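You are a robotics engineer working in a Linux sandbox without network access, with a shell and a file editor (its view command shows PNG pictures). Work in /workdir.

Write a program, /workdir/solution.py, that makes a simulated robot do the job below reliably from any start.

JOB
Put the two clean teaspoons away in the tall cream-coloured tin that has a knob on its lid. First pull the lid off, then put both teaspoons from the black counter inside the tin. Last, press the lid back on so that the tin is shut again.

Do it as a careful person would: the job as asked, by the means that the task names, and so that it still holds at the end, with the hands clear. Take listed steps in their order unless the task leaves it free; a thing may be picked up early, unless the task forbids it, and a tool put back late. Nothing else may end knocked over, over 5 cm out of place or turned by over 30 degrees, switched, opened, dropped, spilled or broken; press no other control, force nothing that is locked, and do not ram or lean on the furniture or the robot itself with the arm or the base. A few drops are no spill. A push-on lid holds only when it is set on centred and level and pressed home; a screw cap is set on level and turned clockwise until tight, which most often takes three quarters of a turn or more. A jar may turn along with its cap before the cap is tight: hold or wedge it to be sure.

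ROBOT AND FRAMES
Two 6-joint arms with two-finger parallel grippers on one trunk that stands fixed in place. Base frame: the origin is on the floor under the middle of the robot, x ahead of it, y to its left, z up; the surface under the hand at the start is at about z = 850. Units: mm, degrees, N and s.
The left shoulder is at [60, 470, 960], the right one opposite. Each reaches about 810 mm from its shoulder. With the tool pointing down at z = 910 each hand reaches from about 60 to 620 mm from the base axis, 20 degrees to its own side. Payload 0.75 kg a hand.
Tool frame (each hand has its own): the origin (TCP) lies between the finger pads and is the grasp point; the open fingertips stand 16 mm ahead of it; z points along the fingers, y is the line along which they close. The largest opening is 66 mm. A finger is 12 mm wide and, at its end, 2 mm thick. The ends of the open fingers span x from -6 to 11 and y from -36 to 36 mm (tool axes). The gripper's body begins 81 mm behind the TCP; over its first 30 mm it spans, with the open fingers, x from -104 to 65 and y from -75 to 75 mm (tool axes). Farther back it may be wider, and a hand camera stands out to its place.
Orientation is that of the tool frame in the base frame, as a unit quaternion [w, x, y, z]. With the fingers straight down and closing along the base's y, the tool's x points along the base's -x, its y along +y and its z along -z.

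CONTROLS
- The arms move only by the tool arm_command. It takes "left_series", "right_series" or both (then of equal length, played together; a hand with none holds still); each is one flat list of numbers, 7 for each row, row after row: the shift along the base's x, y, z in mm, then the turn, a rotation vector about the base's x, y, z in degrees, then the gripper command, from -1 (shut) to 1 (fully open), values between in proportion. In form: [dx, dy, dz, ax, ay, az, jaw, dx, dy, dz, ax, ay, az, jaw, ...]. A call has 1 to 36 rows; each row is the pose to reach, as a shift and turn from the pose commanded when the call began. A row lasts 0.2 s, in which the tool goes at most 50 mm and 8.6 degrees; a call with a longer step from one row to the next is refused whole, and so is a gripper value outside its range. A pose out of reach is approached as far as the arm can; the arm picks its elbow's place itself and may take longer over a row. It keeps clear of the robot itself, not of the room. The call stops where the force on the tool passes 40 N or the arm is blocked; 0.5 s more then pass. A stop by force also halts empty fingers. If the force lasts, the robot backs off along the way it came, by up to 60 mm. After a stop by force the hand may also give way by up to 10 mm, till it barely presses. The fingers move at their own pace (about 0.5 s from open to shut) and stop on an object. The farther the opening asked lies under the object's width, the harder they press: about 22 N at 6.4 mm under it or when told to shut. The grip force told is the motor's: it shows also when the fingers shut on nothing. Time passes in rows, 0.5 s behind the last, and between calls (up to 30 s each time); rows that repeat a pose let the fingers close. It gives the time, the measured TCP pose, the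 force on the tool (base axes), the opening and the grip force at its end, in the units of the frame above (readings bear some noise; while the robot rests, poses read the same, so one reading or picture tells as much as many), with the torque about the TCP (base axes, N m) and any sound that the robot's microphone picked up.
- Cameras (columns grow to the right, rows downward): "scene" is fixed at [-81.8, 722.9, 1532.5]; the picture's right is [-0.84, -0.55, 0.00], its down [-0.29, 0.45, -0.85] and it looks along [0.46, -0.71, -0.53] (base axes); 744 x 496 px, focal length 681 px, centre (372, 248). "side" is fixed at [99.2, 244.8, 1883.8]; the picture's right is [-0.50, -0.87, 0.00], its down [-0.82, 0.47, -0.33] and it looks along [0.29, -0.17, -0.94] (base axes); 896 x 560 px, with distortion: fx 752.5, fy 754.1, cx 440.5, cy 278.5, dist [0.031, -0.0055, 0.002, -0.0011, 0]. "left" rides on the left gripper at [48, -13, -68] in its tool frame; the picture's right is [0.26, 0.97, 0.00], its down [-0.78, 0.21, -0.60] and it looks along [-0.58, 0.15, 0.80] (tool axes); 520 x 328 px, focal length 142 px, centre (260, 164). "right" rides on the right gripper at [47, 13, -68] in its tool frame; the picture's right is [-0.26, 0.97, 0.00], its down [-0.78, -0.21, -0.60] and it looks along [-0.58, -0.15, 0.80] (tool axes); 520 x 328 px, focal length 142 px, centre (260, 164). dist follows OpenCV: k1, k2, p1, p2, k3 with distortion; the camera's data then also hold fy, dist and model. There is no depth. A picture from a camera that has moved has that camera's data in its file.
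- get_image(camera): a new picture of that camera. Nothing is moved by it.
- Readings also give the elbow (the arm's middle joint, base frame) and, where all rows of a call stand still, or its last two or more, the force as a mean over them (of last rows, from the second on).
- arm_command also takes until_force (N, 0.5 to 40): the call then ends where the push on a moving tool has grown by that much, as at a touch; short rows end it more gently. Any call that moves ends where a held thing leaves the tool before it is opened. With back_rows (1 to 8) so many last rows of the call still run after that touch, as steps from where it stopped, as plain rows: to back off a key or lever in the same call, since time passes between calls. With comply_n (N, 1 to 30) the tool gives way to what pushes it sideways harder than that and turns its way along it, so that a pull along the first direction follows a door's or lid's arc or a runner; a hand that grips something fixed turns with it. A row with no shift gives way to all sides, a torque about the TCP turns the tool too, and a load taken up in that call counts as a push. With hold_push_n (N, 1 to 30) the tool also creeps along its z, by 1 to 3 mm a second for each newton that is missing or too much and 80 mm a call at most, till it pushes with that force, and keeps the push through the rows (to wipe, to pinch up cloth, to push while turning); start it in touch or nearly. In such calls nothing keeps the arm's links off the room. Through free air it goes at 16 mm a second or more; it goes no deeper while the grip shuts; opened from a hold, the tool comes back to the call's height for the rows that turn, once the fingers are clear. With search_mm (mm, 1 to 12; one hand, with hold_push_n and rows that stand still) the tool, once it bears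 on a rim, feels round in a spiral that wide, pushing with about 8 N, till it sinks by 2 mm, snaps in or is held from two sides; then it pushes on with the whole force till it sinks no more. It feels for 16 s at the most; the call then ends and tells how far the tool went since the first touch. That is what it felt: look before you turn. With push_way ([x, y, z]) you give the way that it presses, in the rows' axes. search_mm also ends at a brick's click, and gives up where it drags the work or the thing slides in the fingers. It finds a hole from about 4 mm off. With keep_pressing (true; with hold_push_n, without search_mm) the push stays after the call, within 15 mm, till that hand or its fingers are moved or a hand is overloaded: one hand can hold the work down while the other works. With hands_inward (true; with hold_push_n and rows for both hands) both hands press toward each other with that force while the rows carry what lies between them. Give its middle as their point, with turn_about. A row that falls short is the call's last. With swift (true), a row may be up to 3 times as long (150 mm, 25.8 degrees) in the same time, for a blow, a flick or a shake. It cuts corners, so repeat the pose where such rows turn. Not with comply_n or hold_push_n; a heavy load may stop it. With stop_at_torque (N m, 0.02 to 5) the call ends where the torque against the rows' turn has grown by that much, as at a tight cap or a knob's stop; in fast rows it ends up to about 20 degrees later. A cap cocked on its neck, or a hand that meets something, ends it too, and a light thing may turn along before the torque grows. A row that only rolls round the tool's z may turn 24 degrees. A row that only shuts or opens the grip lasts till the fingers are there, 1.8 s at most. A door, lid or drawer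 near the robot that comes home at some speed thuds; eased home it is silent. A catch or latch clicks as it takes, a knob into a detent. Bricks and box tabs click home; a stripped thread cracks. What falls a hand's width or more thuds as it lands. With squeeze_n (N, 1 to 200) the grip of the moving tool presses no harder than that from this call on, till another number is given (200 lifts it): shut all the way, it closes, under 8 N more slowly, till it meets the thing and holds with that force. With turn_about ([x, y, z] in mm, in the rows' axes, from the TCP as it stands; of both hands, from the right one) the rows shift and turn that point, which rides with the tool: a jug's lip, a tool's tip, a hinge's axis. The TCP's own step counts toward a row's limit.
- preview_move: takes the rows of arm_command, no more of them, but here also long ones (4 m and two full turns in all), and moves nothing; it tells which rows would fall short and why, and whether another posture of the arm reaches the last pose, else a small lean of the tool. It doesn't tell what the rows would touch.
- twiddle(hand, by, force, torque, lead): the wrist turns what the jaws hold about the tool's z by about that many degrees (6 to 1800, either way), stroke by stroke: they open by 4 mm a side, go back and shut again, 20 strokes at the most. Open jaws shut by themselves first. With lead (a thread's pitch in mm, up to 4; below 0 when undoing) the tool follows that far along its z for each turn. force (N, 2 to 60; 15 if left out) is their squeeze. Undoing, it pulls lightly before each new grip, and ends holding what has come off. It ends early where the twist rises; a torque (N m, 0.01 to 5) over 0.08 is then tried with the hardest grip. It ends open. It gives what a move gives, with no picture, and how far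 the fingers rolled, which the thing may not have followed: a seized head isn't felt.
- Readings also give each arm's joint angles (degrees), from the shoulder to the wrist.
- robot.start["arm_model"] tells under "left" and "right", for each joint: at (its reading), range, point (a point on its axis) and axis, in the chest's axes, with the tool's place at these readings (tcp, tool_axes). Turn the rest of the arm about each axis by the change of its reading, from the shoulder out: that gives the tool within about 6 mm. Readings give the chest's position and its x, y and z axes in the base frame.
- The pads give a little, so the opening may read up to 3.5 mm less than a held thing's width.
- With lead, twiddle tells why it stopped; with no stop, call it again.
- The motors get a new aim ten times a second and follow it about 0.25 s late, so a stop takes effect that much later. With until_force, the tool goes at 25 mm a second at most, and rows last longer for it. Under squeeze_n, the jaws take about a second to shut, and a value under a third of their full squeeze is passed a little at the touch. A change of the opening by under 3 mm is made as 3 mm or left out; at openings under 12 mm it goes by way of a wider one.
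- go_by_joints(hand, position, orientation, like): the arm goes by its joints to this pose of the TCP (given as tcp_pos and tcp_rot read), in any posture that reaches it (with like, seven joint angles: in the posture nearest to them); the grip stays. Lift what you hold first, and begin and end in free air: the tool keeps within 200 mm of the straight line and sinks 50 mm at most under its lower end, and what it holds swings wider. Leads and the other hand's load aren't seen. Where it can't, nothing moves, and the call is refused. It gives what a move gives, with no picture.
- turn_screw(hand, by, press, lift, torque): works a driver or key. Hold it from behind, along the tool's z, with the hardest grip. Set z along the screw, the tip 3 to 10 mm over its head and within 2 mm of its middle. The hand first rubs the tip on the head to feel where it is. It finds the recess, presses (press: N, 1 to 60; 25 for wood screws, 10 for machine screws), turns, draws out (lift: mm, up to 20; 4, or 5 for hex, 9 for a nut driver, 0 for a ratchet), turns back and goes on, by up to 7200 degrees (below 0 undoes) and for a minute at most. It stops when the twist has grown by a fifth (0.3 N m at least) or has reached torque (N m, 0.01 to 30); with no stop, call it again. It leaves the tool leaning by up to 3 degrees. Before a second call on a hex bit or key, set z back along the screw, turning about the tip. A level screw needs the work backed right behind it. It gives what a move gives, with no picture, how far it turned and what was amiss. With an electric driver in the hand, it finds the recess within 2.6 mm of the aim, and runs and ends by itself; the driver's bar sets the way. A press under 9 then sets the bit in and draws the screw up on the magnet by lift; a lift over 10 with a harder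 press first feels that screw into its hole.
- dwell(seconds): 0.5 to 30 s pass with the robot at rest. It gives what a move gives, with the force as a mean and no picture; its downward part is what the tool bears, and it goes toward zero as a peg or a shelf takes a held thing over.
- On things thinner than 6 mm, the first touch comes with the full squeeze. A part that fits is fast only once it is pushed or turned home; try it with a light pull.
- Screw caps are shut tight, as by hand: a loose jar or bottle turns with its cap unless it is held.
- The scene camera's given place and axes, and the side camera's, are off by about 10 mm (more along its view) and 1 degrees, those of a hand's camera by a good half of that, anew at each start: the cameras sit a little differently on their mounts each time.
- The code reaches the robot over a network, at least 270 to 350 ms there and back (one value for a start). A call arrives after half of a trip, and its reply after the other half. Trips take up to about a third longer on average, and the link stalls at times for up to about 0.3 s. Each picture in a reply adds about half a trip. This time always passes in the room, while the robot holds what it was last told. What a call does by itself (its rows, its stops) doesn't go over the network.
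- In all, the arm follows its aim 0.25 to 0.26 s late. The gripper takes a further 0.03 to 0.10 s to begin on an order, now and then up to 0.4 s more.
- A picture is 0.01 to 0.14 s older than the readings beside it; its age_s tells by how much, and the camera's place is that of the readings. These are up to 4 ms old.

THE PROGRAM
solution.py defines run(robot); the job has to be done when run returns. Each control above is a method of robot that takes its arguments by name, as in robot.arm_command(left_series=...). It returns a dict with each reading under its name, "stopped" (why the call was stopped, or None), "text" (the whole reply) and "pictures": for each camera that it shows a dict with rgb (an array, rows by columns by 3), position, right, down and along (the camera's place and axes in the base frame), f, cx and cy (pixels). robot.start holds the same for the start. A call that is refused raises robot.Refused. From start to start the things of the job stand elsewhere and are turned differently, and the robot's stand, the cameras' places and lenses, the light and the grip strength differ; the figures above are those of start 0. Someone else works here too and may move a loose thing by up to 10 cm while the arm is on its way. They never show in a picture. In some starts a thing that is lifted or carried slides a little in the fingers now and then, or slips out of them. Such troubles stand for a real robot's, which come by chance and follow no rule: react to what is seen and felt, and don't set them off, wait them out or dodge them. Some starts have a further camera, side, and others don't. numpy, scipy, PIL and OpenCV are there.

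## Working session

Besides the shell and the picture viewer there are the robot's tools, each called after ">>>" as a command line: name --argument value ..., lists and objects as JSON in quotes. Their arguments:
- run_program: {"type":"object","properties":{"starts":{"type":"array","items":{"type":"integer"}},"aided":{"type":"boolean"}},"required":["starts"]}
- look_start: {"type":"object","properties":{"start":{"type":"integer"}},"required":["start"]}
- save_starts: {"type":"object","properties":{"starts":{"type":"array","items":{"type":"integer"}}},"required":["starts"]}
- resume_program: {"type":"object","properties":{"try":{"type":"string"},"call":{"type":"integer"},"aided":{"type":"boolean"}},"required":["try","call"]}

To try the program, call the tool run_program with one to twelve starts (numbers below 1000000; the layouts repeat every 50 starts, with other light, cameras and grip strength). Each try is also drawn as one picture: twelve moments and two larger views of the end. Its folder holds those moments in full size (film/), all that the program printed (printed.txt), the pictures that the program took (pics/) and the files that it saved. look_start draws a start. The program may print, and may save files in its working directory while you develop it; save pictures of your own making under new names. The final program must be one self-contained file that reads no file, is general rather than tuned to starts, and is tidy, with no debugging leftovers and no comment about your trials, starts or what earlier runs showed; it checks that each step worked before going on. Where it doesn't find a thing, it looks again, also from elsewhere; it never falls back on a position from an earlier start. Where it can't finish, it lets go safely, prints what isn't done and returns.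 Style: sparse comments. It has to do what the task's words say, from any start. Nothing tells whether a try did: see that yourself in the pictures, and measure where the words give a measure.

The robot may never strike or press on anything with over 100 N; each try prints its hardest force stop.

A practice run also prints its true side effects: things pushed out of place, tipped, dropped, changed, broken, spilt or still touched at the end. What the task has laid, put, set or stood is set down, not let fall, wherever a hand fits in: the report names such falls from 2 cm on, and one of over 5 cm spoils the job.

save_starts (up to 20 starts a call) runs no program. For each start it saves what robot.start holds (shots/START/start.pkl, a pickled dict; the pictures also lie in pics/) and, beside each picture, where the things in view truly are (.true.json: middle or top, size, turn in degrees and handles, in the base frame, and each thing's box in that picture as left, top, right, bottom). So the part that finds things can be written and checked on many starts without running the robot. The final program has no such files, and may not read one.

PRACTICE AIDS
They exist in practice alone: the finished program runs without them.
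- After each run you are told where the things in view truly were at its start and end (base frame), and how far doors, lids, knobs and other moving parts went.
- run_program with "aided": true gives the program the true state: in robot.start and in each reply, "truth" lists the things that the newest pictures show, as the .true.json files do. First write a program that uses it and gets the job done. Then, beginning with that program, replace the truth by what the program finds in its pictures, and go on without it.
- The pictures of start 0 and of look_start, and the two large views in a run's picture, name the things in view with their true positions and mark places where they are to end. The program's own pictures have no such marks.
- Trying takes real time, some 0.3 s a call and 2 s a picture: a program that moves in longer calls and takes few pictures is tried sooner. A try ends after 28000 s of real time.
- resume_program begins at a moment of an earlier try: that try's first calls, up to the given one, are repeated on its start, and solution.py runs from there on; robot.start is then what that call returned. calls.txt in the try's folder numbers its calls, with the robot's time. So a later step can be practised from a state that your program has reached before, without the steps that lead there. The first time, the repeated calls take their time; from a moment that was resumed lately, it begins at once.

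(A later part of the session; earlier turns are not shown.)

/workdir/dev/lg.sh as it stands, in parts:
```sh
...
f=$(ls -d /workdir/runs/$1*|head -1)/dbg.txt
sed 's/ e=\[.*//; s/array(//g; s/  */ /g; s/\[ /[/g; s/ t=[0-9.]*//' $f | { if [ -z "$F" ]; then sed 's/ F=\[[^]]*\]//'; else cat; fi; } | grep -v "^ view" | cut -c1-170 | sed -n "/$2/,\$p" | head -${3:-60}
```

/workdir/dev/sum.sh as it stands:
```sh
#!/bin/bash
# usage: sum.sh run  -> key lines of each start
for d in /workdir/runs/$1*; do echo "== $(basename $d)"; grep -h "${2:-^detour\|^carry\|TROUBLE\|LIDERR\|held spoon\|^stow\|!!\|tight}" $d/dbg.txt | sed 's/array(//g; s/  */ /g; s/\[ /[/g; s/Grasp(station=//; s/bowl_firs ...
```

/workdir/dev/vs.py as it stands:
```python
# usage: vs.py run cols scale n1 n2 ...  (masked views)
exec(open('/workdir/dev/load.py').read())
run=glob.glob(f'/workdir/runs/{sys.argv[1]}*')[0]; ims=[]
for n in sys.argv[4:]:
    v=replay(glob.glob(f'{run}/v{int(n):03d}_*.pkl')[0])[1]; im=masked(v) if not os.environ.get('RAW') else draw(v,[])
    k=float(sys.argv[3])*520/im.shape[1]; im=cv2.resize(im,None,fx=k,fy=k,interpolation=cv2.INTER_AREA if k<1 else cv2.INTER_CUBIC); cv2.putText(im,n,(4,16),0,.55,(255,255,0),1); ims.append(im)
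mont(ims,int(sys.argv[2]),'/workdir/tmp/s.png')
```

>>> run_program --starts '[116,139,136,187,190,130]' --aided true

```text
start 116: the program ran to its end; ended at 483 s after 246 calls; force stops 0; side effects: none; picture: runs/038_start116/film.png
truly, at the start (base frame, mm): tea canister middle [584.0, 79.0, 917.0], turned 95.0 degrees; teaspoon middle [460.0, 200.0, 857.0], turned -90.0 degrees; teaspoon middle [480.0, -190.0, 857.0], turned -90.0 degrees; can of tomatoes middle [380.0, 0.0, 905.0], turned -90.0 degrees; ramekin middle [400.0, -360.0, 873.0], turned -90.0 degrees; kitchen scale tare button middle [354.0, -635.0, 869.0], slid to -0.0 (shut 0.0, open 2.0); kitchen scale middle [440.0, -580.0, 859.0], turned -90.0 degrees; lid middle [584.0, 79.0, 993.0], turned 95.0 degrees; mortar middle [648.0, -412.0, 895.0], turned -90.0 degrees
truly, at the end (base frame, mm): tea canister middle [581.0, 74.0, 917.0], turned 94.0 degrees; teaspoon middle [597.0, 68.0, 917.0], turned 136.0 degrees; teaspoon middle [575.0, 71.0, 905.0], turned 108.0 degrees; ramekin middle [400.0, -360.0, 873.0], turned -90.0 degrees; kitchen scale middle [440.0, -580.0, 859.0], turned -90.0 degrees; kitchen scale tare button middle [354.0, -635.0, 869.0], slid to -0.0 (shut 0.0, open 2.0); garlic bulb middle [619.0, 519.0, 877.0], turned -90.0 degrees; garlic skin middle [608.0, 517.0, 866.0], turned -90.0 degrees; garlic skin middle [613.0, 506.0, 866.0], turned -90.0 degrees; mortar middle [648.0, -412.0, 895.0], turned -90.0 degrees; garlic skin middle [628.0, 507.0, 866.0], turned -90.0 degrees; pestle middle [670.0, -620.0, 869.0], turned -65.0 degrees
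truly, parts that move: kitchen scale tare button slides from 0 (shut) to 2 (open) mm: -0 at the start, -0 to -0 on the way, -0 at the end; dial turns from 0 (shut) to 355 (open) degrees: 0 at the start, 0 to 0 on the way, 0 at the end
  trouble: stow_spoon 133 something slipped out of the right hand

start 139: the program ran to its end; ended at 528 s after 258 calls; force stops 0; side effects: none; picture: runs/038_start139/film.png
truly, at the start (base frame, mm): tea canister middle [541.0, 86.0, 917.0], turned -162.0 degrees; teaspoon middle [410.0, 250.0, 857.0], turned -90.0 degrees; teaspoon middle [430.0, -140.0, 857.0], turned -90.0 degrees; can of tomatoes middle [330.0, 50.0, 905.0], turned -90.0 degrees; kitchen scale tare button middle [304.0, -585.0, 869.0], slid to -0.0 (shut 0.0, open 2.0); lid middle [541.0, 86.0, 993.0], turned -162.0 degrees; kitchen scale middle [390.0, -530.0, 859.0], turned -90.0 degrees; ramekin middle [350.0, -310.0, 873.0], turned -90.0 degrees; mortar middle [598.0, -362.0, 895.0], turned -90.0 degrees; pestle middle [620.0, -570.0, 869.0], turned -65.0 degrees
truly, at the end (base frame, mm): tea canister middle [540.0, 85.0, 917.0], turned -160.0 degrees; teaspoon middle [555.0, 77.0, 917.0], turned -173.0 degrees; teaspoon middle [541.0, 108.0, 919.0], turned -129.0 degrees; kitchen scale middle [390.0, -530.0, 859.0], turned -90.0 degrees; ramekin middle [350.0, -310.0, 873.0], turned -90.0 degrees; garlic bulb middle [569.0, 569.0, 877.0], turned -90.0 degrees; garlic skin middle [558.0, 567.0, 866.0], turned -90.0 degrees; garlic skin middle [563.0, 556.0, 866.0], turned -90.0 degrees; mortar middle [598.0, -362.0, 895.0], turned -90.0 degrees; garlic skin middle [578.0, 557.0, 866.0], turned -90.0 degrees;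 pestle middle [620.0, -570.0, 869.0], turned -65.0 degrees; lid middle [540.0, 85.0, 993.0], turned -163.0 degrees
truly, parts that move: kitchen scale tare button slides from 0 (shut) to 2 (open) mm: -0 at the start, -0 to -0 on the way, -0 at the end; dial turns from 0 (shut) to 355 (open) degrees: 0 at the start, 0 to 0 on the way, 0 at the end
  trouble: stow_spoon 98 something slipped out of the left hand
  trouble: close_tin 211 the fingers missed the knob

start 136: the program ran to its end; ended at 359 s after 190 calls; force stops 0; side effects: none; picture: runs/038_start136/film.png
truly, at the start (base frame, mm): tea canister middle [574.0, -26.0, 917.0], turned -165.0 degrees; teaspoon middle [410.0, 150.0, 857.0], turned -90.0 degrees; teaspoon middle [430.0, -240.0, 857.0], turned -90.0 degrees; can of tomatoes middle [330.0, -50.0, 905.0], turned -90.0 degrees; lid middle [574.0, -26.0, 993.0], turned -165.0 degrees; garlic skin middle [558.0, 467.0, 866.0], turned -90.0 degrees; garlic skin middle [563.0, 456.0, 866.0], turned -90.0 degrees; ramekin middle [350.0, -410.0, 873.0], turned -90.0 degrees
truly, at the end (base frame, mm): tea canister middle [570.0, -26.0, 917.0], turned -166.0 degrees; teaspoon middle [571.0, -24.0, 906.0], turned 141.0 degrees; teaspoon middle [565.0, -22.0, 907.0], turned -123.0 degrees; ramekin middle [350.0, -410.0, 873.0], turned -90.0 degrees; kitchen scale middle [390.0, -630.0, 859.0], turned -90.0 degrees; mortar middle [598.0, -462.0, 895.0], turned -90.0 degrees; kitchen scale tare button middle [304.0, -685.0, 869.0], slid to -0.0 (shut 0.0, open 2.0); pestle middle [620.0, -670.0, 869.0], turned -65.0 degrees
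truly, parts that move: kitchen scale tare button slides from 0 (shut) to 2 (open) mm: -0 at the start, -0 to -0 on the way, -0 at the end

start 187: the program ran to its end; ended at 364 s after 191 calls; force stops 0; side effects: none; picture: runs/038_start187/film.png
truly, at the start (base frame, mm): tea canister middle [579.0, 7.0, 917.0], turned 55.0 degrees; teaspoon middle [410.0, 250.0, 857.0], turned -90.0 degrees; teaspoon middle [430.0, -140.0, 857.0], turned -90.0 degrees; can of tomatoes middle [330.0, 50.0, 905.0], turned -90.0 degrees; kitchen scale tare button middle [304.0, -585.0, 869.0], slid to -0.0 (shut 0.0, open 2.0); kitchen scale middle [390.0, -530.0, 859.0], turned -90.0 degrees; ramekin middle [350.0, -310.0, 873.0], turned -90.0 degrees; lid middle [579.0, 7.0, 993.0], turned 55.0 degrees; mortar middle [598.0, -362.0, 895.0], turned -90.0 degrees; pestle middle [620.0, -570.0, 869.0], turned -65.0 degrees
truly, at the end (base frame, mm): tea canister middle [573.0, 5.0, 917.0], turned 49.0 degrees; teaspoon middle [588.0, -1.0, 917.0], turned 128.0 degrees; teaspoon middle [582.0, 7.0, 912.0], turned -150.0 degrees; kitchen scale middle [390.0, -530.0, 859.0], turned -90.0 degrees; ramekin middle [350.0, -310.0, 873.0], turned -90.0 degrees; garlic bulb middle [569.0, 569.0, 877.0], turned -90.0 degrees; garlic skin middle [558.0, 567.0, 866.0], turned -90.0 degrees; garlic skin middle [563.0, 556.0, 866.0], turned -90.0 degrees; mortar middle [598.0, -362.0, 895.0], turned -90.0 degrees; garlic skin middle [578.0, 557.0, 866.0], turned -90.0 degrees; garlic skin middle [579.0, 574.0, 866.0], turned -90.0 degrees; pestle middle [620.0, -570.0, 869.0], turned -65.0 degrees
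truly, parts that move: kitchen scale tare button slides from 0 (shut) to 2 (open) mm: -0 at the start, -0 to -0 on the way, -0 at the end

start 190: the program ran to its end; ended at 362 s after 190 calls; force stops 0; side effects: none; picture: runs/038_start190/film.png
truly, at the start (base frame, mm): tea canister middle [622.0, 68.0, 917.0], turned 159.0 degrees; teaspoon middle [410.0, 250.0, 857.0], turned -90.0 degrees; teaspoon middle [430.0, -140.0, 857.0], turned -90.0 degrees; can of tomatoes middle [330.0, 50.0, 905.0], turned -90.0 degrees; ramekin middle [350.0, -310.0, 873.0], turned -90.0 degrees; lid middle [622.0, 68.0, 993.0], turned 159.0 degrees
truly, at the end (base frame, mm): tea canister middle [623.0, 71.0, 917.0], turned 161.0 degrees; teaspoon middle [634.0, 65.0, 916.0], turned 146.0 degrees; teaspoon middle [618.0, 68.0, 907.0], turned 127.0 degrees; kitchen scale middle [390.0, -530.0, 859.0], turned -90.0 degrees; kitchen scale tare button middle [304.0, -585.0, 869.0], slid to -0.0 (shut 0.0, open 2.0); ramekin middle [350.0, -310.0, 873.0], turned -90.0 degrees; mortar middle [598.0, -362.0, 895.0], turned -90.0 degrees; pestle middle [620.0, -570.0, 869.0], turned -65.0 degrees
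truly, parts that move: kitchen scale tare button slides from 0 (shut) to 2 (open) mm: -0 at the start, -0 to -0 on the way, -0 at the end

start 130: the program ran to its end; ended at 351 s after 187 calls; force stops 0; side effects: none; picture: runs/038_start130/film.png
truly, at the start (base frame, mm): tea canister middle [554.0, -59.0, 917.0], turned 97.0 degrees; teaspoon middle [410.0, 150.0, 857.0], turned -90.0 degrees; teaspoon middle [430.0, -240.0, 857.0], turned -90.0 degrees; can of tomatoes middle [330.0, -50.0, 905.0], turned -90.0 degrees; lid middle [554.0, -59.0, 993.0], turned 97.0 degrees; garlic bulb middle [569.0, 469.0, 877.0], turned -90.0 degrees; garlic skin middle [558.0, 467.0, 866.0], turned -90.0 degrees; garlic skin middle [563.0, 456.0, 866.0], turned -90.0 degrees; garlic skin middle [565.0, 476.0, 866.0], turned -90.0 degrees; garlic skin middle [578.0, 457.0, 866.0], turned -90.0 degrees; garlic skin middle [579.0, 474.0, 866.0], turned -90.0 degrees; ramekin middle [350.0, -410.0, 873.0], turned -90.0 degrees
truly, at the end (base frame, mm): tea canister middle [554.0, -59.0, 917.0], turned 98.0 degrees; teaspoon middle [553.0, -59.0, 907.0], turned 135.0 degrees; teaspoon middle [549.0, -53.0, 907.0], turned -143.0 degrees; ramekin middle [350.0, -410.0, 873.0], turned -90.0 degrees; garlic bulb middle [569.0, 469.0, 877.0], turned -90.0 degrees; kitchen scale middle [390.0, -630.0, 859.0], turned -90.0 degrees; mortar middle [598.0, -462.0, 895.0], turned -90.0 degrees; garlic skin middle [558.0, 467.0, 866.0], turned -90.0 degrees; garlic skin middle [563.0, 456.0, 866.0], turned -90.0 degrees; garlic skin middle [565.0, 476.0, 866.0], turned -90.0 degrees; garlic skin middle [578.0, 457.0, 866.0], turned -90.0 degrees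; garlic skin middle [579.0, 474.0, 866.0], turned -90.0 degrees; kitchen scale tare button middle [304.0, -685.0, 869.0], slid to -0.0 (shut 0.0, open 2.0); pestle middle [620.0, -670.0, 869.0], turned -65.0 degrees
truly, parts that move: kitchen scale tare button slides from 0 (shut) to 2 (open) mm: -0 at the start, -0 to -0 on the way, -0 at the end; right crockery cupboard door turns from 0 (shut) to 108 (open) degrees: 0 at the start, 0 to 0 on the way, 0 at the end
```

```bash
cd /workdir && dev/sum.sh 038 '^skew\|^detour\|TROUBLE\|LIDERR\|!!\|hook\|held spoon' | grep -v '!! pop'; python3 tmp/q5.py 038; n=$(grep -n "TROUBLE close_tin" runs/038_start139/dbg.txt | cut -d: -f1); sed -n "$((n-22)),$((n+3))p" runs/038_start139/dbg.txt | sed 's/ e=\[.*//; s/array(//g; s/  */ /g; s/\[ /[/g; s/ t=[0-9.]*//' | cut -c1-150
```

```text
== 038_start116
skew left [-7.6 0.4 1.4]
skew right [-5.6 -0.1 1.7]
 =  tilt 65 tip [-1.4 4. 18.1] ('relerr', [-0.3, -3.2, -1.9]), 66)
 =  tilt 65 tip [-15.3 10.4 -80. ] ('relerr', [-6.1, -6. , -5.1]), 67)
 !!  stopped in row 4 (right hand): the held thing left the tool; the commanded pose is now the measured one
TROUBLE stow_spoon something slipped out of the right hand
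 =  tilt 72 tip [0.6 -0.5 13.9] ('relerr', [14.2, -2.7, 10.1]), 107)
 =  tilt 73 tip [11.5 15.7 -48.4] ('relerr', [16.1, -3.2, 9.9]), 107)
 hook 180
 = LIDERR  2.0 -1.5 1.4 tilt 14
 !! snap 
== 038_start130
skew left [6.6 -1. -2.7]
skew right [-1. 1.1 -1.8]
 =  tilt 72 tip [-2. 1.3 15.6] ('relerr', [8.1, -3.3, -0.4]), 75)
 =  tilt 72 tip [-17.6 23.2 -63.5] ('relerr', [11.1, -5.1, 5.7]), 74)
 =  tilt 65 tip [-3.4 -2.2 17.7] ('relerr', [3.4, 3.7, 3.6]), 67)
 =  tilt 65 tip [-15.7 -15. -79.6] ('relerr', [4. , 2.8, 4.4]), 67)
 hook 180
 = LIDERR  1.5 -0.5 -1.7 tilt 12
 !! snap 
== 038_start136
skew left [6.2 -1.4 0.8]
skew right [5.4 1.3 -0.2]
 =  tilt 72 tip [2.2 4.9 14.7] ('relerr', [9.9, 0.7, -2.3]), 75)
 =  tilt 72 tip [-15.1 25.7 -64.9] ('relerr', [13.5, 1. , 3.2]), 74)
 =  tilt 72 tip [1.6 -2.3 16. ] ('relerr', [-4.1, 5.2, 3.1]), 76)
 =  tilt 72 tip [-14.8 -15.5 -71.9] ('relerr', [-6.7, 9.2, 3.2]), 76)
 hook 90
 = LIDERR  2.6 -3.4 -1.2 tilt 12
 !! snap 
== 038_start139
skew left [-2.9 2.2 -1.9]
skew right [-5.3 1.5 0.5]
 !!  stopped in row 10 (left hand): the held thing left the tool; the commanded pose is now the measured one
TROUBLE stow_spoon something slipped out of the left hand
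 =  tilt 72 tip [-1. -4.4 20.4] ('relerr', [6.1, -7.3, 6.5]), 77)
 =  tilt 71 tip [-10.6 -22.3 -67. ] ('relerr', [10.8, -9.7, 5.9]), 77)
 =  tilt 65 tip [-3.9 4.5 17.8] ('relerr', [-1.7, 0.8, -7.3]), 73)
 =  tilt 65 tip [-17.8 12.8 -87.9] ('relerr', [-2.8, 0.9, -7. ]), 73)
TROUBLE close_tin the fingers missed the knob
 hook 180
 = LIDERR  -1.1 -1.7 -1.2 tilt 11
 !! snap 
== 038_start187
skew left [-3.8 2.9 3.8]
skew right [1.5 -0.5 1.2]
 =  tilt 72 tip [1. -1.4 20.3] ('relerr', [-1.8, -4. , 5.6]), 76)
 =  tilt 72 tip [-16.4 12.9 -71.4] ('relerr', [-4.8, -7. , 5.7]), 75)
 =  tilt 72 tip [-0.8 -2.3 17.2] ('relerr', [-0.1, 3.1, -6.7]), 77)
 =  tilt 72 tip [-24.1 -16.5 -65.2] ('relerr', [-1.2, 2.2, -9.1]), 77)
 hook 90
 = LIDERR  2.1 6.6 2.7 tilt 12
 !! snap 
== 038_start190
skew left [0.7 0.3 -1.1]
skew right [1.3 -2.4 -0.8]
 =  tilt 72 tip [-0. 1.9 14.1] ('relerr', [2.9, -1.8, -0.9]), 74)
 =  tilt 72 tip [-17.7 13.5 -73. ] ('relerr', [3.5, -1. , -1. ]), 74)
 =  tilt 72 tip [1. -0.3 15.1] ('relerr', [13.7, 6.4, 9.4]), 108)
 =  tilt 72 tip [17. 11.5 -47. ] ('relerr', [11.9, 8.1, 10.3]), 107)
 hook 90
 = LIDERR  2.9 -3.8 0.3 tilt 12
 !! snap 
038_116 l 45 T  12 w 6.5 open 32.1 press 3.2 z 862.0 rise 1.0 0.5 lat -2 seenz 846.3 
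038_116 r 45 T  24 w 6.5 open 31.3 press 3.8 z 865.4 rise 3.5 -2.0 lat -2 seenz 851.5 
038_116 r 45 T  12 w 6.3 open 30.6 press 5.9 z 867.4 rise 0.1 0.0 lat -2 seenz 850.0 
038_130 l 45 T   0 w 6.6 open 31.0 press 3.3 z 869.0 rise 0.2 0.6 lat -1 seenz 855.2 
038_130 r 45 T  12 w 6.7 open 33.0 press 6.0 z 865.3 rise 0.5 0.5 lat 0 seenz 847.0 
038_136 l 45 T   0 w 6.7 open 30.7 press 4.4 z 868.4 rise 0.1 0.5 lat -2 seenz 855.9 
038_136 r 45 T  12 w 6.7 open 32.6 press 5.8 z 866.8 rise 1.7 0.5 lat -0 seenz 852.2 
038_139 l 45 T  24 w 6.6 open 32.3 press 5.8 z 862.6 rise 0.5 0.4 lat -3 seenz 847.7 
038_139 r 45 T   0 w 6.3 open 31.7 press 3.3 z 869.6 rise 4.1 0.2 lat -2 seenz 853.6 
038_139 l 45 T  24 w 5.9 open 33.0 press 5.6 z 862.5 rise 0.5 0.4 lat -4 seenz 836.0 
038_187 l 45 T  12 w 6.5 open 32.6 press 4.3 z 865.1 rise 0.3 0.3 lat -2 seenz 850.0 
038_187 r 45 T   0 w 6.5 open 32.4 press 3.7 z 864.3 rise 1.2 0.2 lat -0 seenz 850.0 
038_190 l 45 T  12 w 6.5 open 32.1 press 3.7 z 866.4 rise 0.1 0.3 lat -1 seenz 852.2 
038_190 r 45 T  12 w 6.5 open 32.4 press 3.6 z 869.9 rise -0.1 -0.2 lat 1 seenz 853.7 
[197] l travel p=[537.9 271.2 1000.1] err=[-0.8 -0.7 -0.4] tilt=36.0 F=[1.5, -1.0, 7.9] w=66.0
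 view 61 left [198]
 = lid [612.7 223.9 856.9] [-0.7 0.5] 0.93 145 ('err', [-3.3, -10.1, 6.9]), 0)
carry left [612.7 223.9 850. ] 48 -15 2.25
[199] r travel p=[445.5 -44.9 1135.5] err=[-0.9 2.4 -0.4] tilt=35.8 F=[-13.3, -14.2, -9.0] w=65.7
 view 62 right [200]
 = tea [539.9 77.2 990.4] [0.4 1.2] 1.0 111 ('err', [-0.1, -8.8, 5.9]), 0)
 view 63 right [201]
[202] l travel p=[475.2 144.3 1076.6] err=[-1.2 0.3 0. ] tilt=35.9 F=[1.9, -0.6, -8.2] w=66.0
 view 64 left [203]
 = tea [534.3 77.7 988.7] [0.5 -0.4] 1.0 145 ('err', [-5.7, -8.3, 4.2]), 0)
[204] l travel p=[479.3 122.6 1055.6] err=[-0.7 -0. -0.4] tilt=47.8 F=[14.5, -11.4, 1.5] w=66.0
 view 65 left [205]
 = tea [531. 76. 990.6] [0.2 -0.1] 0.98 116 ('err', [-9. , -10. , 6.1]), 0)
[206] l travel p=[572.4 260.2 954.4] err=[0.2 3.5 0.1] tilt=47.6 F=[2.6, -0.2, 5.5] w=66.0
 view 66 left [207]
 = lid [610.4 233.1 850.7] [0.1 -0.8] 0.92 188 ('err', [-5.6, -0.9, 0.7]), 0)
[208] l move p=[593. 246.3 912.1] err=[-0.4 0.2 -1.3] tilt=48.0 F=[-12.9, 4.2, 4.8] w=66.0
 view 67 left [209]
 = lid [609.4 233.5 849.7] [0.4 -1. ] 0.85 197 ('err', [-6.6, -0.5, -0.3]), 0)
[210] l move p=[610.4 232.3 891.8] err=[0.3 -0.2 -0.5] tilt=47.9 F=[-13.5, 4.8, 4.7] w=66.0
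[211] l grip p=[612.5 230.9 893.8] err=None tilt=48.3 F=[-6.6, 3.5, 3.9] w=0.0
TROUBLE close_tin the fingers missed the knob
[212] l grip p=[612.7 230.3 894.3] err=None tilt=48.6 F=[-5.1, 1.4, 4.7] w=43.9
[213] l travel p=[390. 468.6 1149.1] err=[0. -1.4 -0.8] tilt=19.9 F=[10.6, -1.0, 4.5] w=43.9
[214] r grip p=[446.1 -42.2 1136.2] err=None tilt=36.3 F=[-4.5, -4.6, -1.9] w=65.7
```

```bash
cd /workdir && sed -n '/TROUBLE close_tin/,$p' runs/038_start139/dbg.txt | grep "= lid\|carry" | head -4; python3 dev/vs.py 038_start139 2 1.2 67 69
```

```text
    = lid [587.2 245.4 856.4] [-0.2  0.4] 0.92 181 ('err', array([-2.8, -8.6,  6.4]), 0)
carry left [587.2 245.4 850. ] 48 -15 2.25
    = lid [583.8 254.8 849.8] [ 0.4 -0.9] 0.91 169 ('err', array([-6.2,  0.8, -0.2]), 0)
    = lid [582.2 255.1 848.4] [ 0.9 -1.3] 0.85 198 ('err', array([-7.8,  1.1, -1.6]), 0)
```

View /workdir/tmp/s.png

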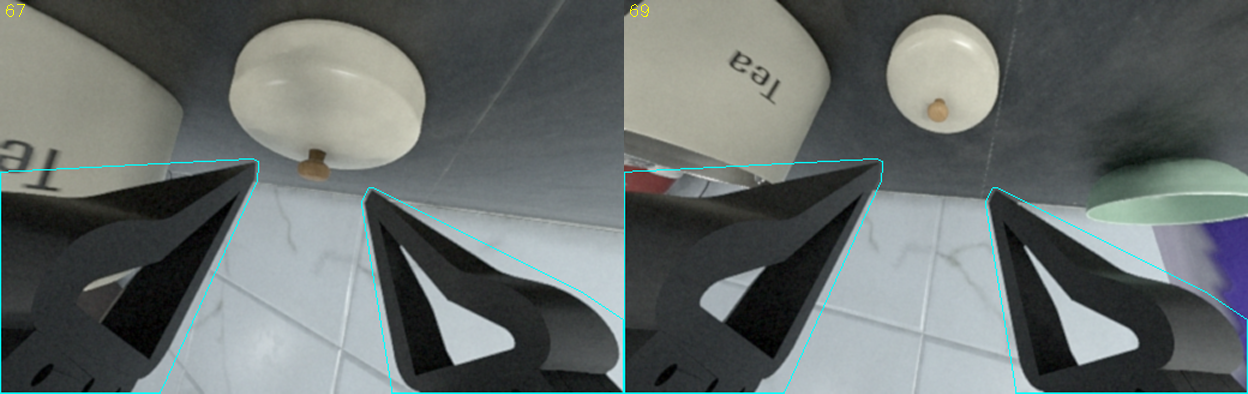

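```bash
cd /workdir && ls -d runs/0{29,3}*_start* | wc -l; grep -h "TROUBLE" runs/0{29,3}*/dbg.txt | sed 's/left\|right/X/' | sort | uniq -c | sort -rn; for f in $(grep -l "TROUBLE \(open\|close\)_tin.*slip" runs/*/dbg.txt); do echo $f; grep -B4 "TROUBLE \(open\|close\)_tin.*slip" $f | sed 's/ e=\[.*//; s/array(//g; s/  */ /g; s/\[ /[/g; s/ t=[0-9.]*//; s/F=\[[^]]*\]//' | cut -c1-110; sed -n '/TROUBLE \(open\|close\)_tin.*slip/,$p' $f | grep -m1 "= lid"; done; grep -B6 -A2 thud runs/037_start149/dbg.txt | cut -c1-150
```

```text
65
     15 TROUBLE stow_spoon something slipped out of the X hand
     14 TROUBLE stow_spoon a teaspoon is not where it was
      8 TROUBLE close_tin the tin is not where it was
      5 TROUBLE close_tin the lid did not stay on
      4 TROUBLE stow_spoon the fingers missed a teaspoon
      3 TROUBLE stow_spoon the tin is not where it was
      3 TROUBLE close_tin something slipped out of the X hand
      1 TROUBLE open_tin the tin is not where it was
      1 TROUBLE open_tin the lid has slid too far in the fingers
      1 TROUBLE open_tin no free way for the X hand
      1 TROUBLE close_tin the lid has slid too far in the fingers
      1 TROUBLE close_tin the lid does not go home
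      1 TROUBLE close_tin the fingers missed the knob
      1 TROUBLE close_tin the X hand cannot reach [663.0, 153.0, 1023.0]
      1 TROUBLE close_tin the X arm was stopped
      1 TROUBLE close_tin no free way for the X hand
runs/031_start129/dbg.txt
[249] r grip p=[636. -243.4 900.1] err=None tilt=48.3  w=18.8
 view 84 right [250]
 = lid [633.7 -244.6 854.3] [-0.4 1.9] 0.72 122 ('err', [-2.3, 12.4, 3.3]), 0)
 !! None stopped in row 6 (right hand): the held thing left the tool; the commanded pose is now the measured o
TROUBLE close_tin something slipped out of the right hand
    = lid [ 639.3 -238.7  854.1] [-1.2  1.1] 0.92 184 ('err', array([-1.7, 15.3,  4.1]), 0)
runs/033_start144/dbg.txt
 view 68 right [217]
 = lid [682.7 -249.7 852.5] [-0.9 3. ] 0.62 110 ('err', [2.7, 4.3, 1.5]), 1)
 !! None stopped in row 6 (right hand): the held thing left the tool; the commanded pose is now the measured o
[219] r sync p=[687.3 -245.6 956. ] err=[-2.9 -0.6 -10.8] tilt=58.5  w=0.0
TROUBLE close_tin something slipped out of the right hand
    = lid [ 689.8 -248.1  853.2] [-2.   2.2] 0.91 184 ('err', array([4.8, 5.9, 3.2]), 0)
runs/037_start116/dbg.txt
 make way
[307] r travel p=[389. -468.8 1151.4] err=[-1. 1.2 1.5] tilt=19.9  w=66.0
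 !! None stopped in row 9 (left hand): the held thing left the tool; the commanded pose is now the measured on
[309] l sync p=[648.6 201.7 1080. ] err=[2.2 -1.3 -20.2] tilt=48.1  w=0.0
TROUBLE close_tin something slipped out of the left hand
    = lid [638.2 216.8 854.3] [-1.5 -0.6] 0.86 145 ('err', array([-10.8, -26.2,   4.3]), 0)
  view 57 left [173]
    drift [ 0.9 -0.9  0. ] 1.0 1.0 58
[174] r move t=356.0 p=[ 586.    28.2 1091.4] err=[ 0.6  1.  -0.9] tilt=109.8 F=[-2.8, -1.3, -8.3] w=6.2 e=[0.06, 2.9, 0.74, -0.11, -0.27, 0.11]
    = held spoon [ 598.8   44.7 1068.6] tilt 72 tip [ 2.   1.1 16.9] ('relerr', array([6. , 4.2, 3.1]), 109)
[176] r move t=358.8 p=[ 593.5   37.7 1034.7] err=[ 0.4  0.7 -2.6] tilt=109.8 F=[-16.2, -15.4, 4.7] w=6.2 e=[-0.15, 0.55, 0.72, -0.48, -0.42, 0.54]
    = held spoon [ 606.3   54.2 1011.9] tilt 72 tip [  9.5  10.6 -39.8] ('relerr', array([6.5, 3.7, 3.4]), 109)
  !! thud None
[178] r grip t=360.7 p=[ 593.5   37.9 1034.9] err=None tilt=109.9 F=[-15.8, -13.4, 5.0] w=22.1 e=[-0.13, 0.64, 0.59, -0.41, -0.32, 0.42]
[179] r move t=362.3 p=[ 584.9   28.4 1091.1] err=[-0.5  1.2 -1.2] tilt=110.3 F=[18.2, 17.5, -6.2] w=22.1 e=[0.13, 3.19, 0.01, 0.05, 0.35, 0.02]
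```

>>> run_program --starts '[223,237,224,240,244,227,220,228,219,214,200,225]' --aided true

```text
start 223: the program ran to its end; ended at 483 s after 226 calls; force stops 0; side effects: none; picture: runs/039_start223/film.png
truly, at the start (base frame, mm): tea canister middle [600.0, 23.0, 917.0], turned 41.0 degrees; teaspoon middle [410.0, 250.0, 857.0], turned -90.0 degrees; teaspoon middle [430.0, -140.0, 857.0], turned -90.0 degrees; can of tomatoes middle [330.0, 50.0, 905.0], turned -90.0 degrees; ramekin middle [350.0, -310.0, 873.0], turned -90.0 degrees; lid middle [600.0, 23.0, 993.0], turned 41.0 degrees
truly, at the end (base frame, mm): tea canister middle [635.0, -35.0, 917.0], turned 46.0 degrees; teaspoon middle [632.0, -36.0, 907.0], turned -62.0 degrees; teaspoon middle [639.0, -42.0, 907.0], turned -152.0 degrees; kitchen scale middle [390.0, -530.0, 859.0], turned -90.0 degrees; kitchen scale tare button middle [304.0, -585.0, 869.0], slid to -0.0 (shut 0.0, open 2.0); ramekin middle [350.0, -310.0, 873.0], turned -90.0 degrees; garlic bulb middle [569.0, 569.0, 877.0], turned -90.0 degrees; garlic skin middle [558.0, 567.0, 866.0], turned -90.0 degrees; mortar middle [598.0, -362.0, 895.0], turned -90.0 degrees; garlic skin middle [563.0, 556.0, 866.0], turned -90.0 degrees; garlic skin middle [578.0, 557.0, 866.0], turned -90.0 degrees; pestle middle [620.0, -570.0, 869.0], turned -65.0 degrees
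truly, parts that move: kitchen scale tare button slides from 0 (shut) to 2 (open) mm: -0 at the start, -0 to -0 on the way, -0 at the end; dial turns from 0 (shut) to 355 (open) degrees: 0 at the start, 0 to 0 on the way, 0 at the end
  trouble: stow_spoon 102 something slipped out of the left hand
  trouble: close_tin 202 there is no way to carry the lid
  trouble: close_tin 209 there is no way to carry the lid
  trouble: close_tin 216 there is no way to carry the lid
  trouble: close_tin 223 there is no way to carry the lid
Stopped: there is no way to carry the lid.
Not done: the tin is not shut.

start 237: the program ran to its end; ended at 503 s after 253 calls; force stops 0; side effects: none; picture: runs/039_start237/film.png
truly, at the start (base frame, mm): tea canister middle [579.0, 7.0, 917.0], turned 55.0 degrees; teaspoon middle [410.0, 250.0, 857.0], turned -90.0 degrees; teaspoon middle [430.0, -140.0, 857.0], turned -90.0 degrees; can of tomatoes middle [330.0, 50.0, 905.0], turned -90.0 degrees; ramekin middle [350.0, -310.0, 873.0], turned -90.0 degrees; lid middle [579.0, 7.0, 993.0], turned 55.0 degrees
truly, at the end (base frame, mm): tea canister middle [574.0, 6.0, 917.0], turned 53.0 degrees; teaspoon middle [587.0, -3.0, 916.0], turned 123.0 degrees; teaspoon middle [576.0, 3.0, 906.0], turned -147.0 degrees; kitchen scale middle [390.0, -530.0, 859.0], turned -90.0 degrees; kitchen scale tare button middle [304.0, -585.0, 869.0], slid to -0.0 (shut 0.0, open 2.0); ramekin middle [350.0, -310.0, 873.0], turned -90.0 degrees; garlic bulb middle [569.0, 569.0, 877.0], turned -90.0 degrees; garlic skin middle [558.0, 566.0, 866.0], turned -90.0 degrees; garlic skin middle [563.0, 555.0, 866.0], turned -90.0 degrees; mortar middle [598.0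, -362.0, 895.0], turned -90.0 degrees; garlic skin middle [565.0, 576.0, 866.0], turned -90.0 degrees; garlic skin middle [579.0, 557.0, 866.0], turned -90.0 degrees; pestle middle [620.0, -570.0, 869.0], turned -65.0 degrees
truly, parts that move: kitchen scale tare button slides from 0 (shut) to 2 (open) mm: -0 at the start, -0 to -0 on the way, -0 at the end; dial turns from 0 (shut) to 355 (open) degrees: 0 at the start, 0 to 0 on the way, 0 at the end
  trouble: close_tin 175 something slipped out of the left hand

start 224: the program ran to its end; ended at 475 s after 240 calls; force stops 0; side effects: none; picture: runs/039_start224/film.png
truly, at the start (base frame, mm): tea canister middle [625.0, -69.0, 917.0], turned -17.0 degrees; teaspoon middle [460.0, 150.0, 857.0], turned -90.0 degrees; teaspoon middle [480.0, -240.0, 857.0], turned -90.0 degrees; can of tomatoes middle [380.0, -50.0, 905.0], turned -90.0 degrees; lid middle [625.0, -69.0, 993.0], turned -17.0 degrees; ramekin middle [400.0, -410.0, 873.0], turned -90.0 degrees
truly, at the end (base frame, mm): tea canister middle [622.0, -70.0, 917.0], turned -14.0 degrees; teaspoon middle [616.0, -76.0, 906.0], turned -34.0 degrees; teaspoon middle [616.0, -65.0, 907.0], turned -128.0 degrees; ramekin middle [400.0, -410.0, 873.0], turned -90.0 degrees; kitchen scale middle [440.0, -630.0, 859.0], turned -90.0 degrees; garlic bulb middle [619.0, 469.0, 877.0], turned -90.0 degrees; garlic skin middle [608.0, 466.0, 866.0], turned -90.0 degrees; kitchen scale tare button middle [354.0, -685.0, 869.0], slid to -0.0 (shut 0.0, open 2.0); garlic skin middle [613.0, 455.0, 866.0], turned -90.0 degrees; mortar middle [648.0, -462.0, 895.0], turned -90.0 degrees; garlic skin middle [629.0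, 457.0, 866.0], turned -90.0 degrees; garlic skin middle [629.0, 474.0, 866.0], turned -90.0 degrees
truly, parts that move: kitchen scale tare button slides from 0 (shut) to 2 (open) mm: -0 at the start, -0 to -0 on the way, -0 at the end
  trouble: stow_spoon 97 something slipped out of the left hand

start 240: the program ran to its end; ended at 486 s after 231 calls; force stops 0; side effects: none; picture: runs/039_start240/film.png
truly, at the start (base frame, mm): tea canister middle [622.0, 68.0, 917.0], turned 159.0 degrees; teaspoon middle [410.0, 250.0, 857.0], turned -90.0 degrees; teaspoon middle [430.0, -140.0, 857.0], turned -90.0 degrees; can of tomatoes middle [330.0, 50.0, 905.0], turned -90.0 degrees; ramekin middle [350.0, -310.0, 873.0], turned -90.0 degrees; lid middle [622.0, 68.0, 993.0], turned 159.0 degrees
truly, at the end (base frame, mm): tea canister middle [622.0, 70.0, 917.0], turned 161.0 degrees; teaspoon middle [631.0, 74.0, 911.0], turned 149.0 degrees; teaspoon middle [622.0, 70.0, 906.0], turned -123.0 degrees; kitchen scale middle [390.0, -530.0, 859.0], turned -90.0 degrees; kitchen scale tare button middle [304.0, -585.0, 869.0], slid to -0.0 (shut 0.0, open 2.0); ramekin middle [350.0, -310.0, 873.0], turned -90.0 degrees; garlic bulb middle [569.0, 569.0, 877.0], turned -90.0 degrees; garlic skin middle [558.0, 567.0, 866.0], turned -90.0 degrees; garlic skin middle [563.0, 556.0, 866.0], turned -90.0 degrees; mortar middle [598.0, -362.0, 895.0], turned -90.0 degrees; garlic skin middle [578.0, 557.0, 866.0], turned -90.0 degrees; pestle middle [620.0, -570.0, 869.0], turned -65.0 degrees
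truly, parts that move: kitchen scale tare button slides from 0 (shut) to 2 (open) mm: -0 at the start, -0 to -0 on the way, -0 at the end; dial turns from 0 (shut) to 355 (open) degrees: 0 at the start, 0 to 0 on the way, 0 at the end
  trouble: stow_spoon 87 a teaspoon is not where it was

start 244: the program ran to its end; ended at 371 s after 191 calls; force stops 0; side effects: none; picture: runs/039_start244/film.png
truly, at the start (base frame, mm): tea canister middle [627.0, -76.0, 917.0], turned 63.0 degrees; teaspoon middle [460.0, 150.0, 857.0], turned -90.0 degrees; teaspoon middle [480.0, -240.0, 857.0], turned -90.0 degrees; can of tomatoes middle [380.0, -50.0, 905.0], turned -90.0 degrees; ramekin middle [400.0, -410.0, 873.0], turned -90.0 degrees; lid middle [627.0, -76.0, 993.0], turned 63.0 degrees
truly, at the end (base frame, mm): tea canister middle [626.0, -77.0, 917.0], turned 63.0 degrees; teaspoon middle [615.0, -64.0, 915.0], turned -33.0 degrees; teaspoon middle [634.0, -79.0, 912.0], turned -157.0 degrees; ramekin middle [400.0, -410.0, 873.0], turned -90.0 degrees; kitchen scale middle [440.0, -630.0, 859.0], turned -90.0 degrees; garlic bulb middle [619.0, 469.0, 877.0], turned -90.0 degrees; kitchen scale tare button middle [354.0, -685.0, 869.0], slid to -0.0 (shut 0.0, open 2.0); garlic skin middle [608.0, 467.0, 866.0], turned -90.0 degrees; garlic skin middle [613.0, 456.0, 866.0], turned -90.0 degrees; mortar middle [648.0, -462.0, 895.0], turned -90.0 degrees; garlic skin middle [628.0, 457.0, 866.0], turned -90.0 degrees; garlic skin middle [629.0, 474.0, 866.0], turned -90.0 degrees
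truly, parts that move: kitchen scale tare button slides from 0 (shut) to 2 (open) mm: -0 at the start, -0 to -0 on the way, -0 at the end

start 227: the program ran to its end; ended at 357 s after 192 calls; force stops 0; side effects: none; picture: runs/039_start227/film.png
truly, at the start (base frame, mm): tea canister middle [566.0, -4.0, 917.0], turned -127.0 degrees; teaspoon middle [410.0, 150.0, 857.0], turned -90.0 degrees; teaspoon middle [430.0, -240.0, 857.0], turned -90.0 degrees; can of tomatoes middle [330.0, -50.0, 905.0], turned -90.0 degrees; lid middle [566.0, -4.0, 993.0], turned -127.0 degrees; ramekin middle [350.0, -410.0, 873.0], turned -90.0 degrees
truly, at the end (base frame, mm): tea canister middle [568.0, -7.0, 917.0], turned -129.0 degrees; teaspoon middle [579.0, -7.0, 913.0], turned 132.0 degrees; teaspoon middle [574.0, -1.0, 914.0], turned -136.0 degrees; ramekin middle [350.0, -410.0, 873.0], turned -90.0 degrees; garlic bulb middle [569.0, 469.0, 877.0], turned -90.0 degrees; kitchen scale middle [390.0, -630.0, 859.0], turned -90.0 degrees; mortar middle [598.0, -462.0, 895.0], turned -90.0 degrees; garlic skin middle [563.0, 455.0, 866.0], turned -90.0 degrees; garlic skin middle [579.0, 457.0, 866.0], turned -90.0 degrees; kitchen scale tare button middle [304.0, -685.0, 869.0], slid to -0.0 (shut 0.0, open 2.0); pestle middle [620.0, -670.0, 869.0], turned -65.0 degrees
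truly, parts that move: kitchen scale tare button slides from 0 (shut) to 2 (open) mm: -0 at the start, -0 to -0 on the way, -0 at the end

start 220: the program ran to its end; ended at 472 s after 230 calls; force stops 0; side effects: none; picture: runs/039_start220/film.png
truly, at the start (base frame, mm): tea canister middle [574.0, 12.0, 917.0], turned 167.0 degrees; teaspoon middle [410.0, 250.0, 857.0], turned -90.0 degrees; teaspoon middle [430.0, -140.0, 857.0], turned -90.0 degrees; can of tomatoes middle [330.0, 50.0, 905.0], turned -90.0 degrees; lid middle [574.0, 12.0, 993.0], turned 167.0 degrees; ramekin middle [350.0, -310.0, 873.0], turned -90.0 degrees
truly, at the end (base frame, mm): tea canister middle [571.0, 12.0, 917.0], turned 166.0 degrees; teaspoon middle [563.0, 6.0, 907.0], turned 126.0 degrees; teaspoon middle [580.0, 21.0, 915.0], turned -145.0 degrees; kitchen scale middle [390.0, -530.0, 859.0], turned -90.0 degrees; kitchen scale tare button middle [304.0, -585.0, 869.0], slid to -0.0 (shut 0.0, open 2.0); ramekin middle [350.0, -310.0, 873.0], turned -90.0 degrees; garlic bulb middle [569.0, 569.0, 877.0], turned -90.0 degrees; garlic skin middle [558.0, 567.0, 866.0], turned -90.0 degrees; garlic skin middle [563.0, 556.0, 866.0], turned -90.0 degrees; mortar middle [598.0, -362.0, 895.0], turned -90.0 degrees; garlic skin middle [565.0, 576.0, 866.0], turned -90.0 degrees; garlic skin middle [578.0, 557.0, 866.0], turned -90.0 degrees; garlic skin middle [579.0, 574.0, 866.0], turned -90.0 degrees; pestle middle [620.0, -570.0, 869.0], turned -65.0 degrees
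truly, parts that move: kitchen scale tare button slides from 0 (shut) to 2 (open) mm: -0 at the start, -0 to -0 on the way, -0 at the end; dial turns from 0 (shut) to 355 (open) degrees: 0 at the start, 0 to 0 on the way, 0 at the end
  trouble: stow_spoon 87 a teaspoon is not where it was

start 228: the program ran to its end; ended at 603 s after 281 calls; force stops 0; side effects: none; picture: runs/039_start228/film.png
truly, at the start (base frame, mm): tea canister middle [459.0, -70.0, 917.0], turned 42.0 degrees; teaspoon middle [410.0, 150.0, 857.0], turned -90.0 degrees; teaspoon middle [430.0, -240.0, 857.0], turned -90.0 degrees; lid middle [459.0, -70.0, 993.0], turned 42.0 degrees; can of tomatoes middle [330.0, -50.0, 905.0], turned -90.0 degrees; ramekin middle [350.0, -410.0, 873.0], turned -90.0 degrees; garlic bulb middle [569.0, 469.0, 877.0], turned -90.0 degrees; garlic skin middle [558.0, 466.0, 866.0], turned -90.0 degrees; garlic skin middle [563.0, 455.0, 866.0], turned -90.0 degrees; garlic skin middle [579.0, 457.0, 866.0], turned -90.0 degrees; garlic skin middle [579.0, 474.0, 866.0], turned -90.0 degrees
truly, at the end (base frame, mm): tea canister middle [460.0, -73.0, 917.0], turned 41.0 degrees; teaspoon middle [468.0, -84.0, 916.0], turned 123.0 degrees; teaspoon middle [457.0, -72.0, 906.0], turned 52.0 degrees; ramekin middle [350.0, -410.0, 873.0], turned -90.0 degrees; garlic bulb middle [569.0, 469.0, 877.0], turned -90.0 degrees; garlic skin middle [558.0, 466.0, 866.0], turned -90.0 degrees; mortar middle [598.0, -462.0, 895.0], turned -90.0 degrees; kitchen scale middle [390.0, -630.0, 859.0], turned -90.0 degrees; garlic skin middle [563.0, 455.0, 866.0], turned -90.0 degrees; garlic skin middle [579.0, 457.0, 866.0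], turned -90.0 degrees; garlic skin middle [579.0, 474.0, 866.0], turned -90.0 degrees; kitchen scale tare button middle [304.0, -685.0, 869.0], slid to -0.0 (shut 0.0, open 2.0); pestle middle [620.0, -670.0, 869.0], turned -65.0 degrees; lid middle [460.0, -73.0, 993.0], turned 44.0 degrees; bowl middle [750.0, 450.0, 884.0], turned -90.0 degrees
truly, parts that move: kitchen scale tare button slides from 0 (shut) to 2 (open) mm: -0 at the start, -0 to -0 on the way, -0 at the end; dial turns from 0 (shut) to 355 (open) degrees: 0 at the start, 0 to 0 on the way, 0 at the end
  trouble: stow_spoon 130 the fingers missed a teaspoon
  trouble: stow_spoon 169 a teaspoon is not where it was

start 219: the program ran to its end; ended at 367 s after 188 calls; force stops 0; side effects: none; picture: runs/039_start219/film.png
truly, at the start (base frame, mm): tea canister middle [481.0, 72.0, 917.0], turned 146.0 degrees; teaspoon middle [410.0, 250.0, 857.0], turned -90.0 degrees; teaspoon middle [430.0, -140.0, 857.0], turned -90.0 degrees; can of tomatoes middle [330.0, 50.0, 905.0], turned -90.0 degrees; lid middle [481.0, 72.0, 993.0], turned 146.0 degrees; kitchen scale tare button middle [304.0, -585.0, 869.0], slid to -0.0 (shut 0.0, open 2.0); kitchen scale middle [390.0, -530.0, 859.0], turned -90.0 degrees; ramekin middle [350.0, -310.0, 873.0], turned -90.0 degrees; mortar middle [598.0, -362.0, 895.0], turned -90.0 degrees; pestle middle [620.0, -570.0, 869.0], turned -65.0 degrees
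truly, at the end (base frame, mm): tea canister middle [479.0, 73.0, 917.0], turned 145.0 degrees; teaspoon middle [491.0, 71.0, 914.0], turned 136.0 degrees; teaspoon middle [480.0, 84.0, 914.0], turned -117.0 degrees; kitchen scale middle [390.0, -530.0, 859.0], turned -90.0 degrees; kitchen scale tare button middle [304.0, -585.0, 869.0], slid to -0.0 (shut 0.0, open 2.0); ramekin middle [350.0, -310.0, 873.0], turned -90.0 degrees; mortar middle [598.0, -362.0, 895.0], turned -90.0 degrees; garlic skin middle [558.0, 567.0, 866.0], turned -90.0 degrees; garlic skin middle [563.0, 556.0, 866.0], turned -90.0 degrees; garlic skin middle [578.0, 557.0, 866.0], turned -90.0 degrees; pestle middle [620.0, -570.0, 869.0], turned -65.0 degrees; lid middle [479.0, 73.0, 993.0], turned 145.0 degrees
truly, parts that move: kitchen scale tare button slides from 0 (shut) to 2 (open) mm: -0 at the start, -0 to -0 on the way, -0 at the end

start 214: the program ran to its end; ended at 477 s after 241 calls; force stops 0; side effects: none; picture: runs/039_start214/film.png
truly, at the start (base frame, mm): tea canister middle [495.0, -83.0, 917.0], turned -89.0 degrees; teaspoon middle [410.0, 150.0, 857.0], turned -90.0 degrees; teaspoon middle [430.0, -240.0, 857.0], turned -90.0 degrees; lid middle [495.0, -83.0, 993.0], turned -89.0 degrees; can of tomatoes middle [330.0, -50.0, 905.0], turned -90.0 degrees; ramekin middle [350.0, -410.0, 873.0], turned -90.0 degrees
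truly, at the end (base frame, mm): tea canister middle [494.0, -83.0, 917.0], turned -87.0 degrees; teaspoon middle [498.0, -82.0, 907.0], turned 110.0 degrees; teaspoon middle [488.0, -77.0, 905.0], turned -128.0 degrees; ramekin middle [350.0, -410.0, 873.0], turned -90.0 degrees; mortar middle [598.0, -462.0, 895.0], turned -90.0 degrees; kitchen scale middle [390.0, -630.0, 859.0], turned -90.0 degrees; kitchen scale tare button middle [304.0, -685.0, 869.0], slid to -0.0 (shut 0.0, open 2.0); pestle middle [620.0, -670.0, 869.0], turned -65.0 degrees; lid middle [494.0, -83.0, 993.0], turned -88.0 degrees
truly, parts that move: kitchen scale tare button slides from 0 (shut) to 2 (open) mm: -0 at the start, -0 to -0 on the way, -0 at the end; dial turns from 0 (shut) to 355 (open) degrees: 0 at the start, 0 to 0 on the way, 0 at the end
  trouble: stow_spoon 97 something slipped out of the left hand

start 200: the program ran to its end; ended at 501 s after 237 calls; force stops 0; side effects: none; picture: runs/039_start200/film.png
truly, at the start (base frame, mm): tea canister middle [448.0, -19.0, 917.0], turned -178.0 degrees; teaspoon middle [410.0, 200.0, 857.0], turned -90.0 degrees; teaspoon middle [430.0, -190.0, 857.0], turned -90.0 degrees; lid middle [448.0, -19.0, 993.0], turned -178.0 degrees; can of tomatoes middle [330.0, 0.0, 905.0], turned -90.0 degrees; ramekin middle [350.0, -360.0, 873.0], turned -90.0 degrees
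truly, at the end (base frame, mm): tea canister middle [447.0, -19.0, 917.0], turned -179.0 degrees; teaspoon middle [456.0, -27.0, 914.0], turned 125.0 degrees; teaspoon middle [446.0, -20.0, 905.0], turned 50.0 degrees; ramekin middle [350.0, -360.0, 873.0], turned -90.0 degrees; kitchen scale middle [390.0, -580.0, 859.0], turned -90.0 degrees; garlic bulb middle [569.0, 519.0, 877.0], turned -90.0 degrees; garlic skin middle [558.0, 517.0, 866.0], turned -90.0 degrees; garlic skin middle [563.0, 506.0, 866.0], turned -90.0 degrees; mortar middle [598.0, -412.0, 895.0], turned -90.0 degrees; garlic skin middle [578.0, 507.0, 866.0], turned -90.0 degrees; garlic skin middle [579.0, 524.0, 866.0], turned -90.0 degrees; pestle middle [620.0, -620.0, 869.0], turned -65.0 degrees
truly, parts that move: dial turns from 0 (shut) to 355 (open) degrees: 0 at the start, 0 to 0 on the way, 0 at the end
  trouble: stow_spoon 85 a teaspoon is not where it was

start 225: the program ran to its end; ended at 431 s after 213 calls; force stops 0; side effects: none; picture: runs/039_start225/film.png
truly, at the start (base frame, mm): tea canister middle [570.0, -145.0, 917.0], turned 10.0 degrees; teaspoon middle [460.0, 200.0, 857.0], turned -90.0 degrees; teaspoon middle [480.0, -190.0, 857.0], turned -90.0 degrees; lid middle [570.0, -145.0, 993.0], turned 10.0 degrees; can of tomatoes middle [380.0, 0.0, 905.0], turned -90.0 degrees; ramekin middle [400.0, -360.0, 873.0], turned -90.0 degrees
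truly, at the end (base frame, mm): tea canister middle [569.0, -147.0, 917.0], turned 11.0 degrees; teaspoon middle [563.0, -122.0, 919.0], turned -57.0 degrees; teaspoon middle [567.0, -145.0, 906.0], turned 35.0 degrees; ramekin middle [400.0, -360.0, 873.0], turned -90.0 degrees; kitchen scale middle [440.0, -580.0, 859.0], turned -90.0 degrees; kitchen scale tare button middle [354.0, -635.0, 869.0], slid to -0.0 (shut 0.0, open 2.0); mortar middle [648.0, -412.0, 895.0], turned -90.0 degrees; lid middle [569.0, -147.0, 993.0], turned 11.0 degrees; pestle middle [670.0, -620.0, 869.0], turned -65.0 degrees
truly, parts that move: kitchen scale tare button slides from 0 (shut) to 2 (open) mm: -0 at the start, -0 to -0 on the way, -0 at the end
  trouble: close_tin 167 the fingers missed the knob
```

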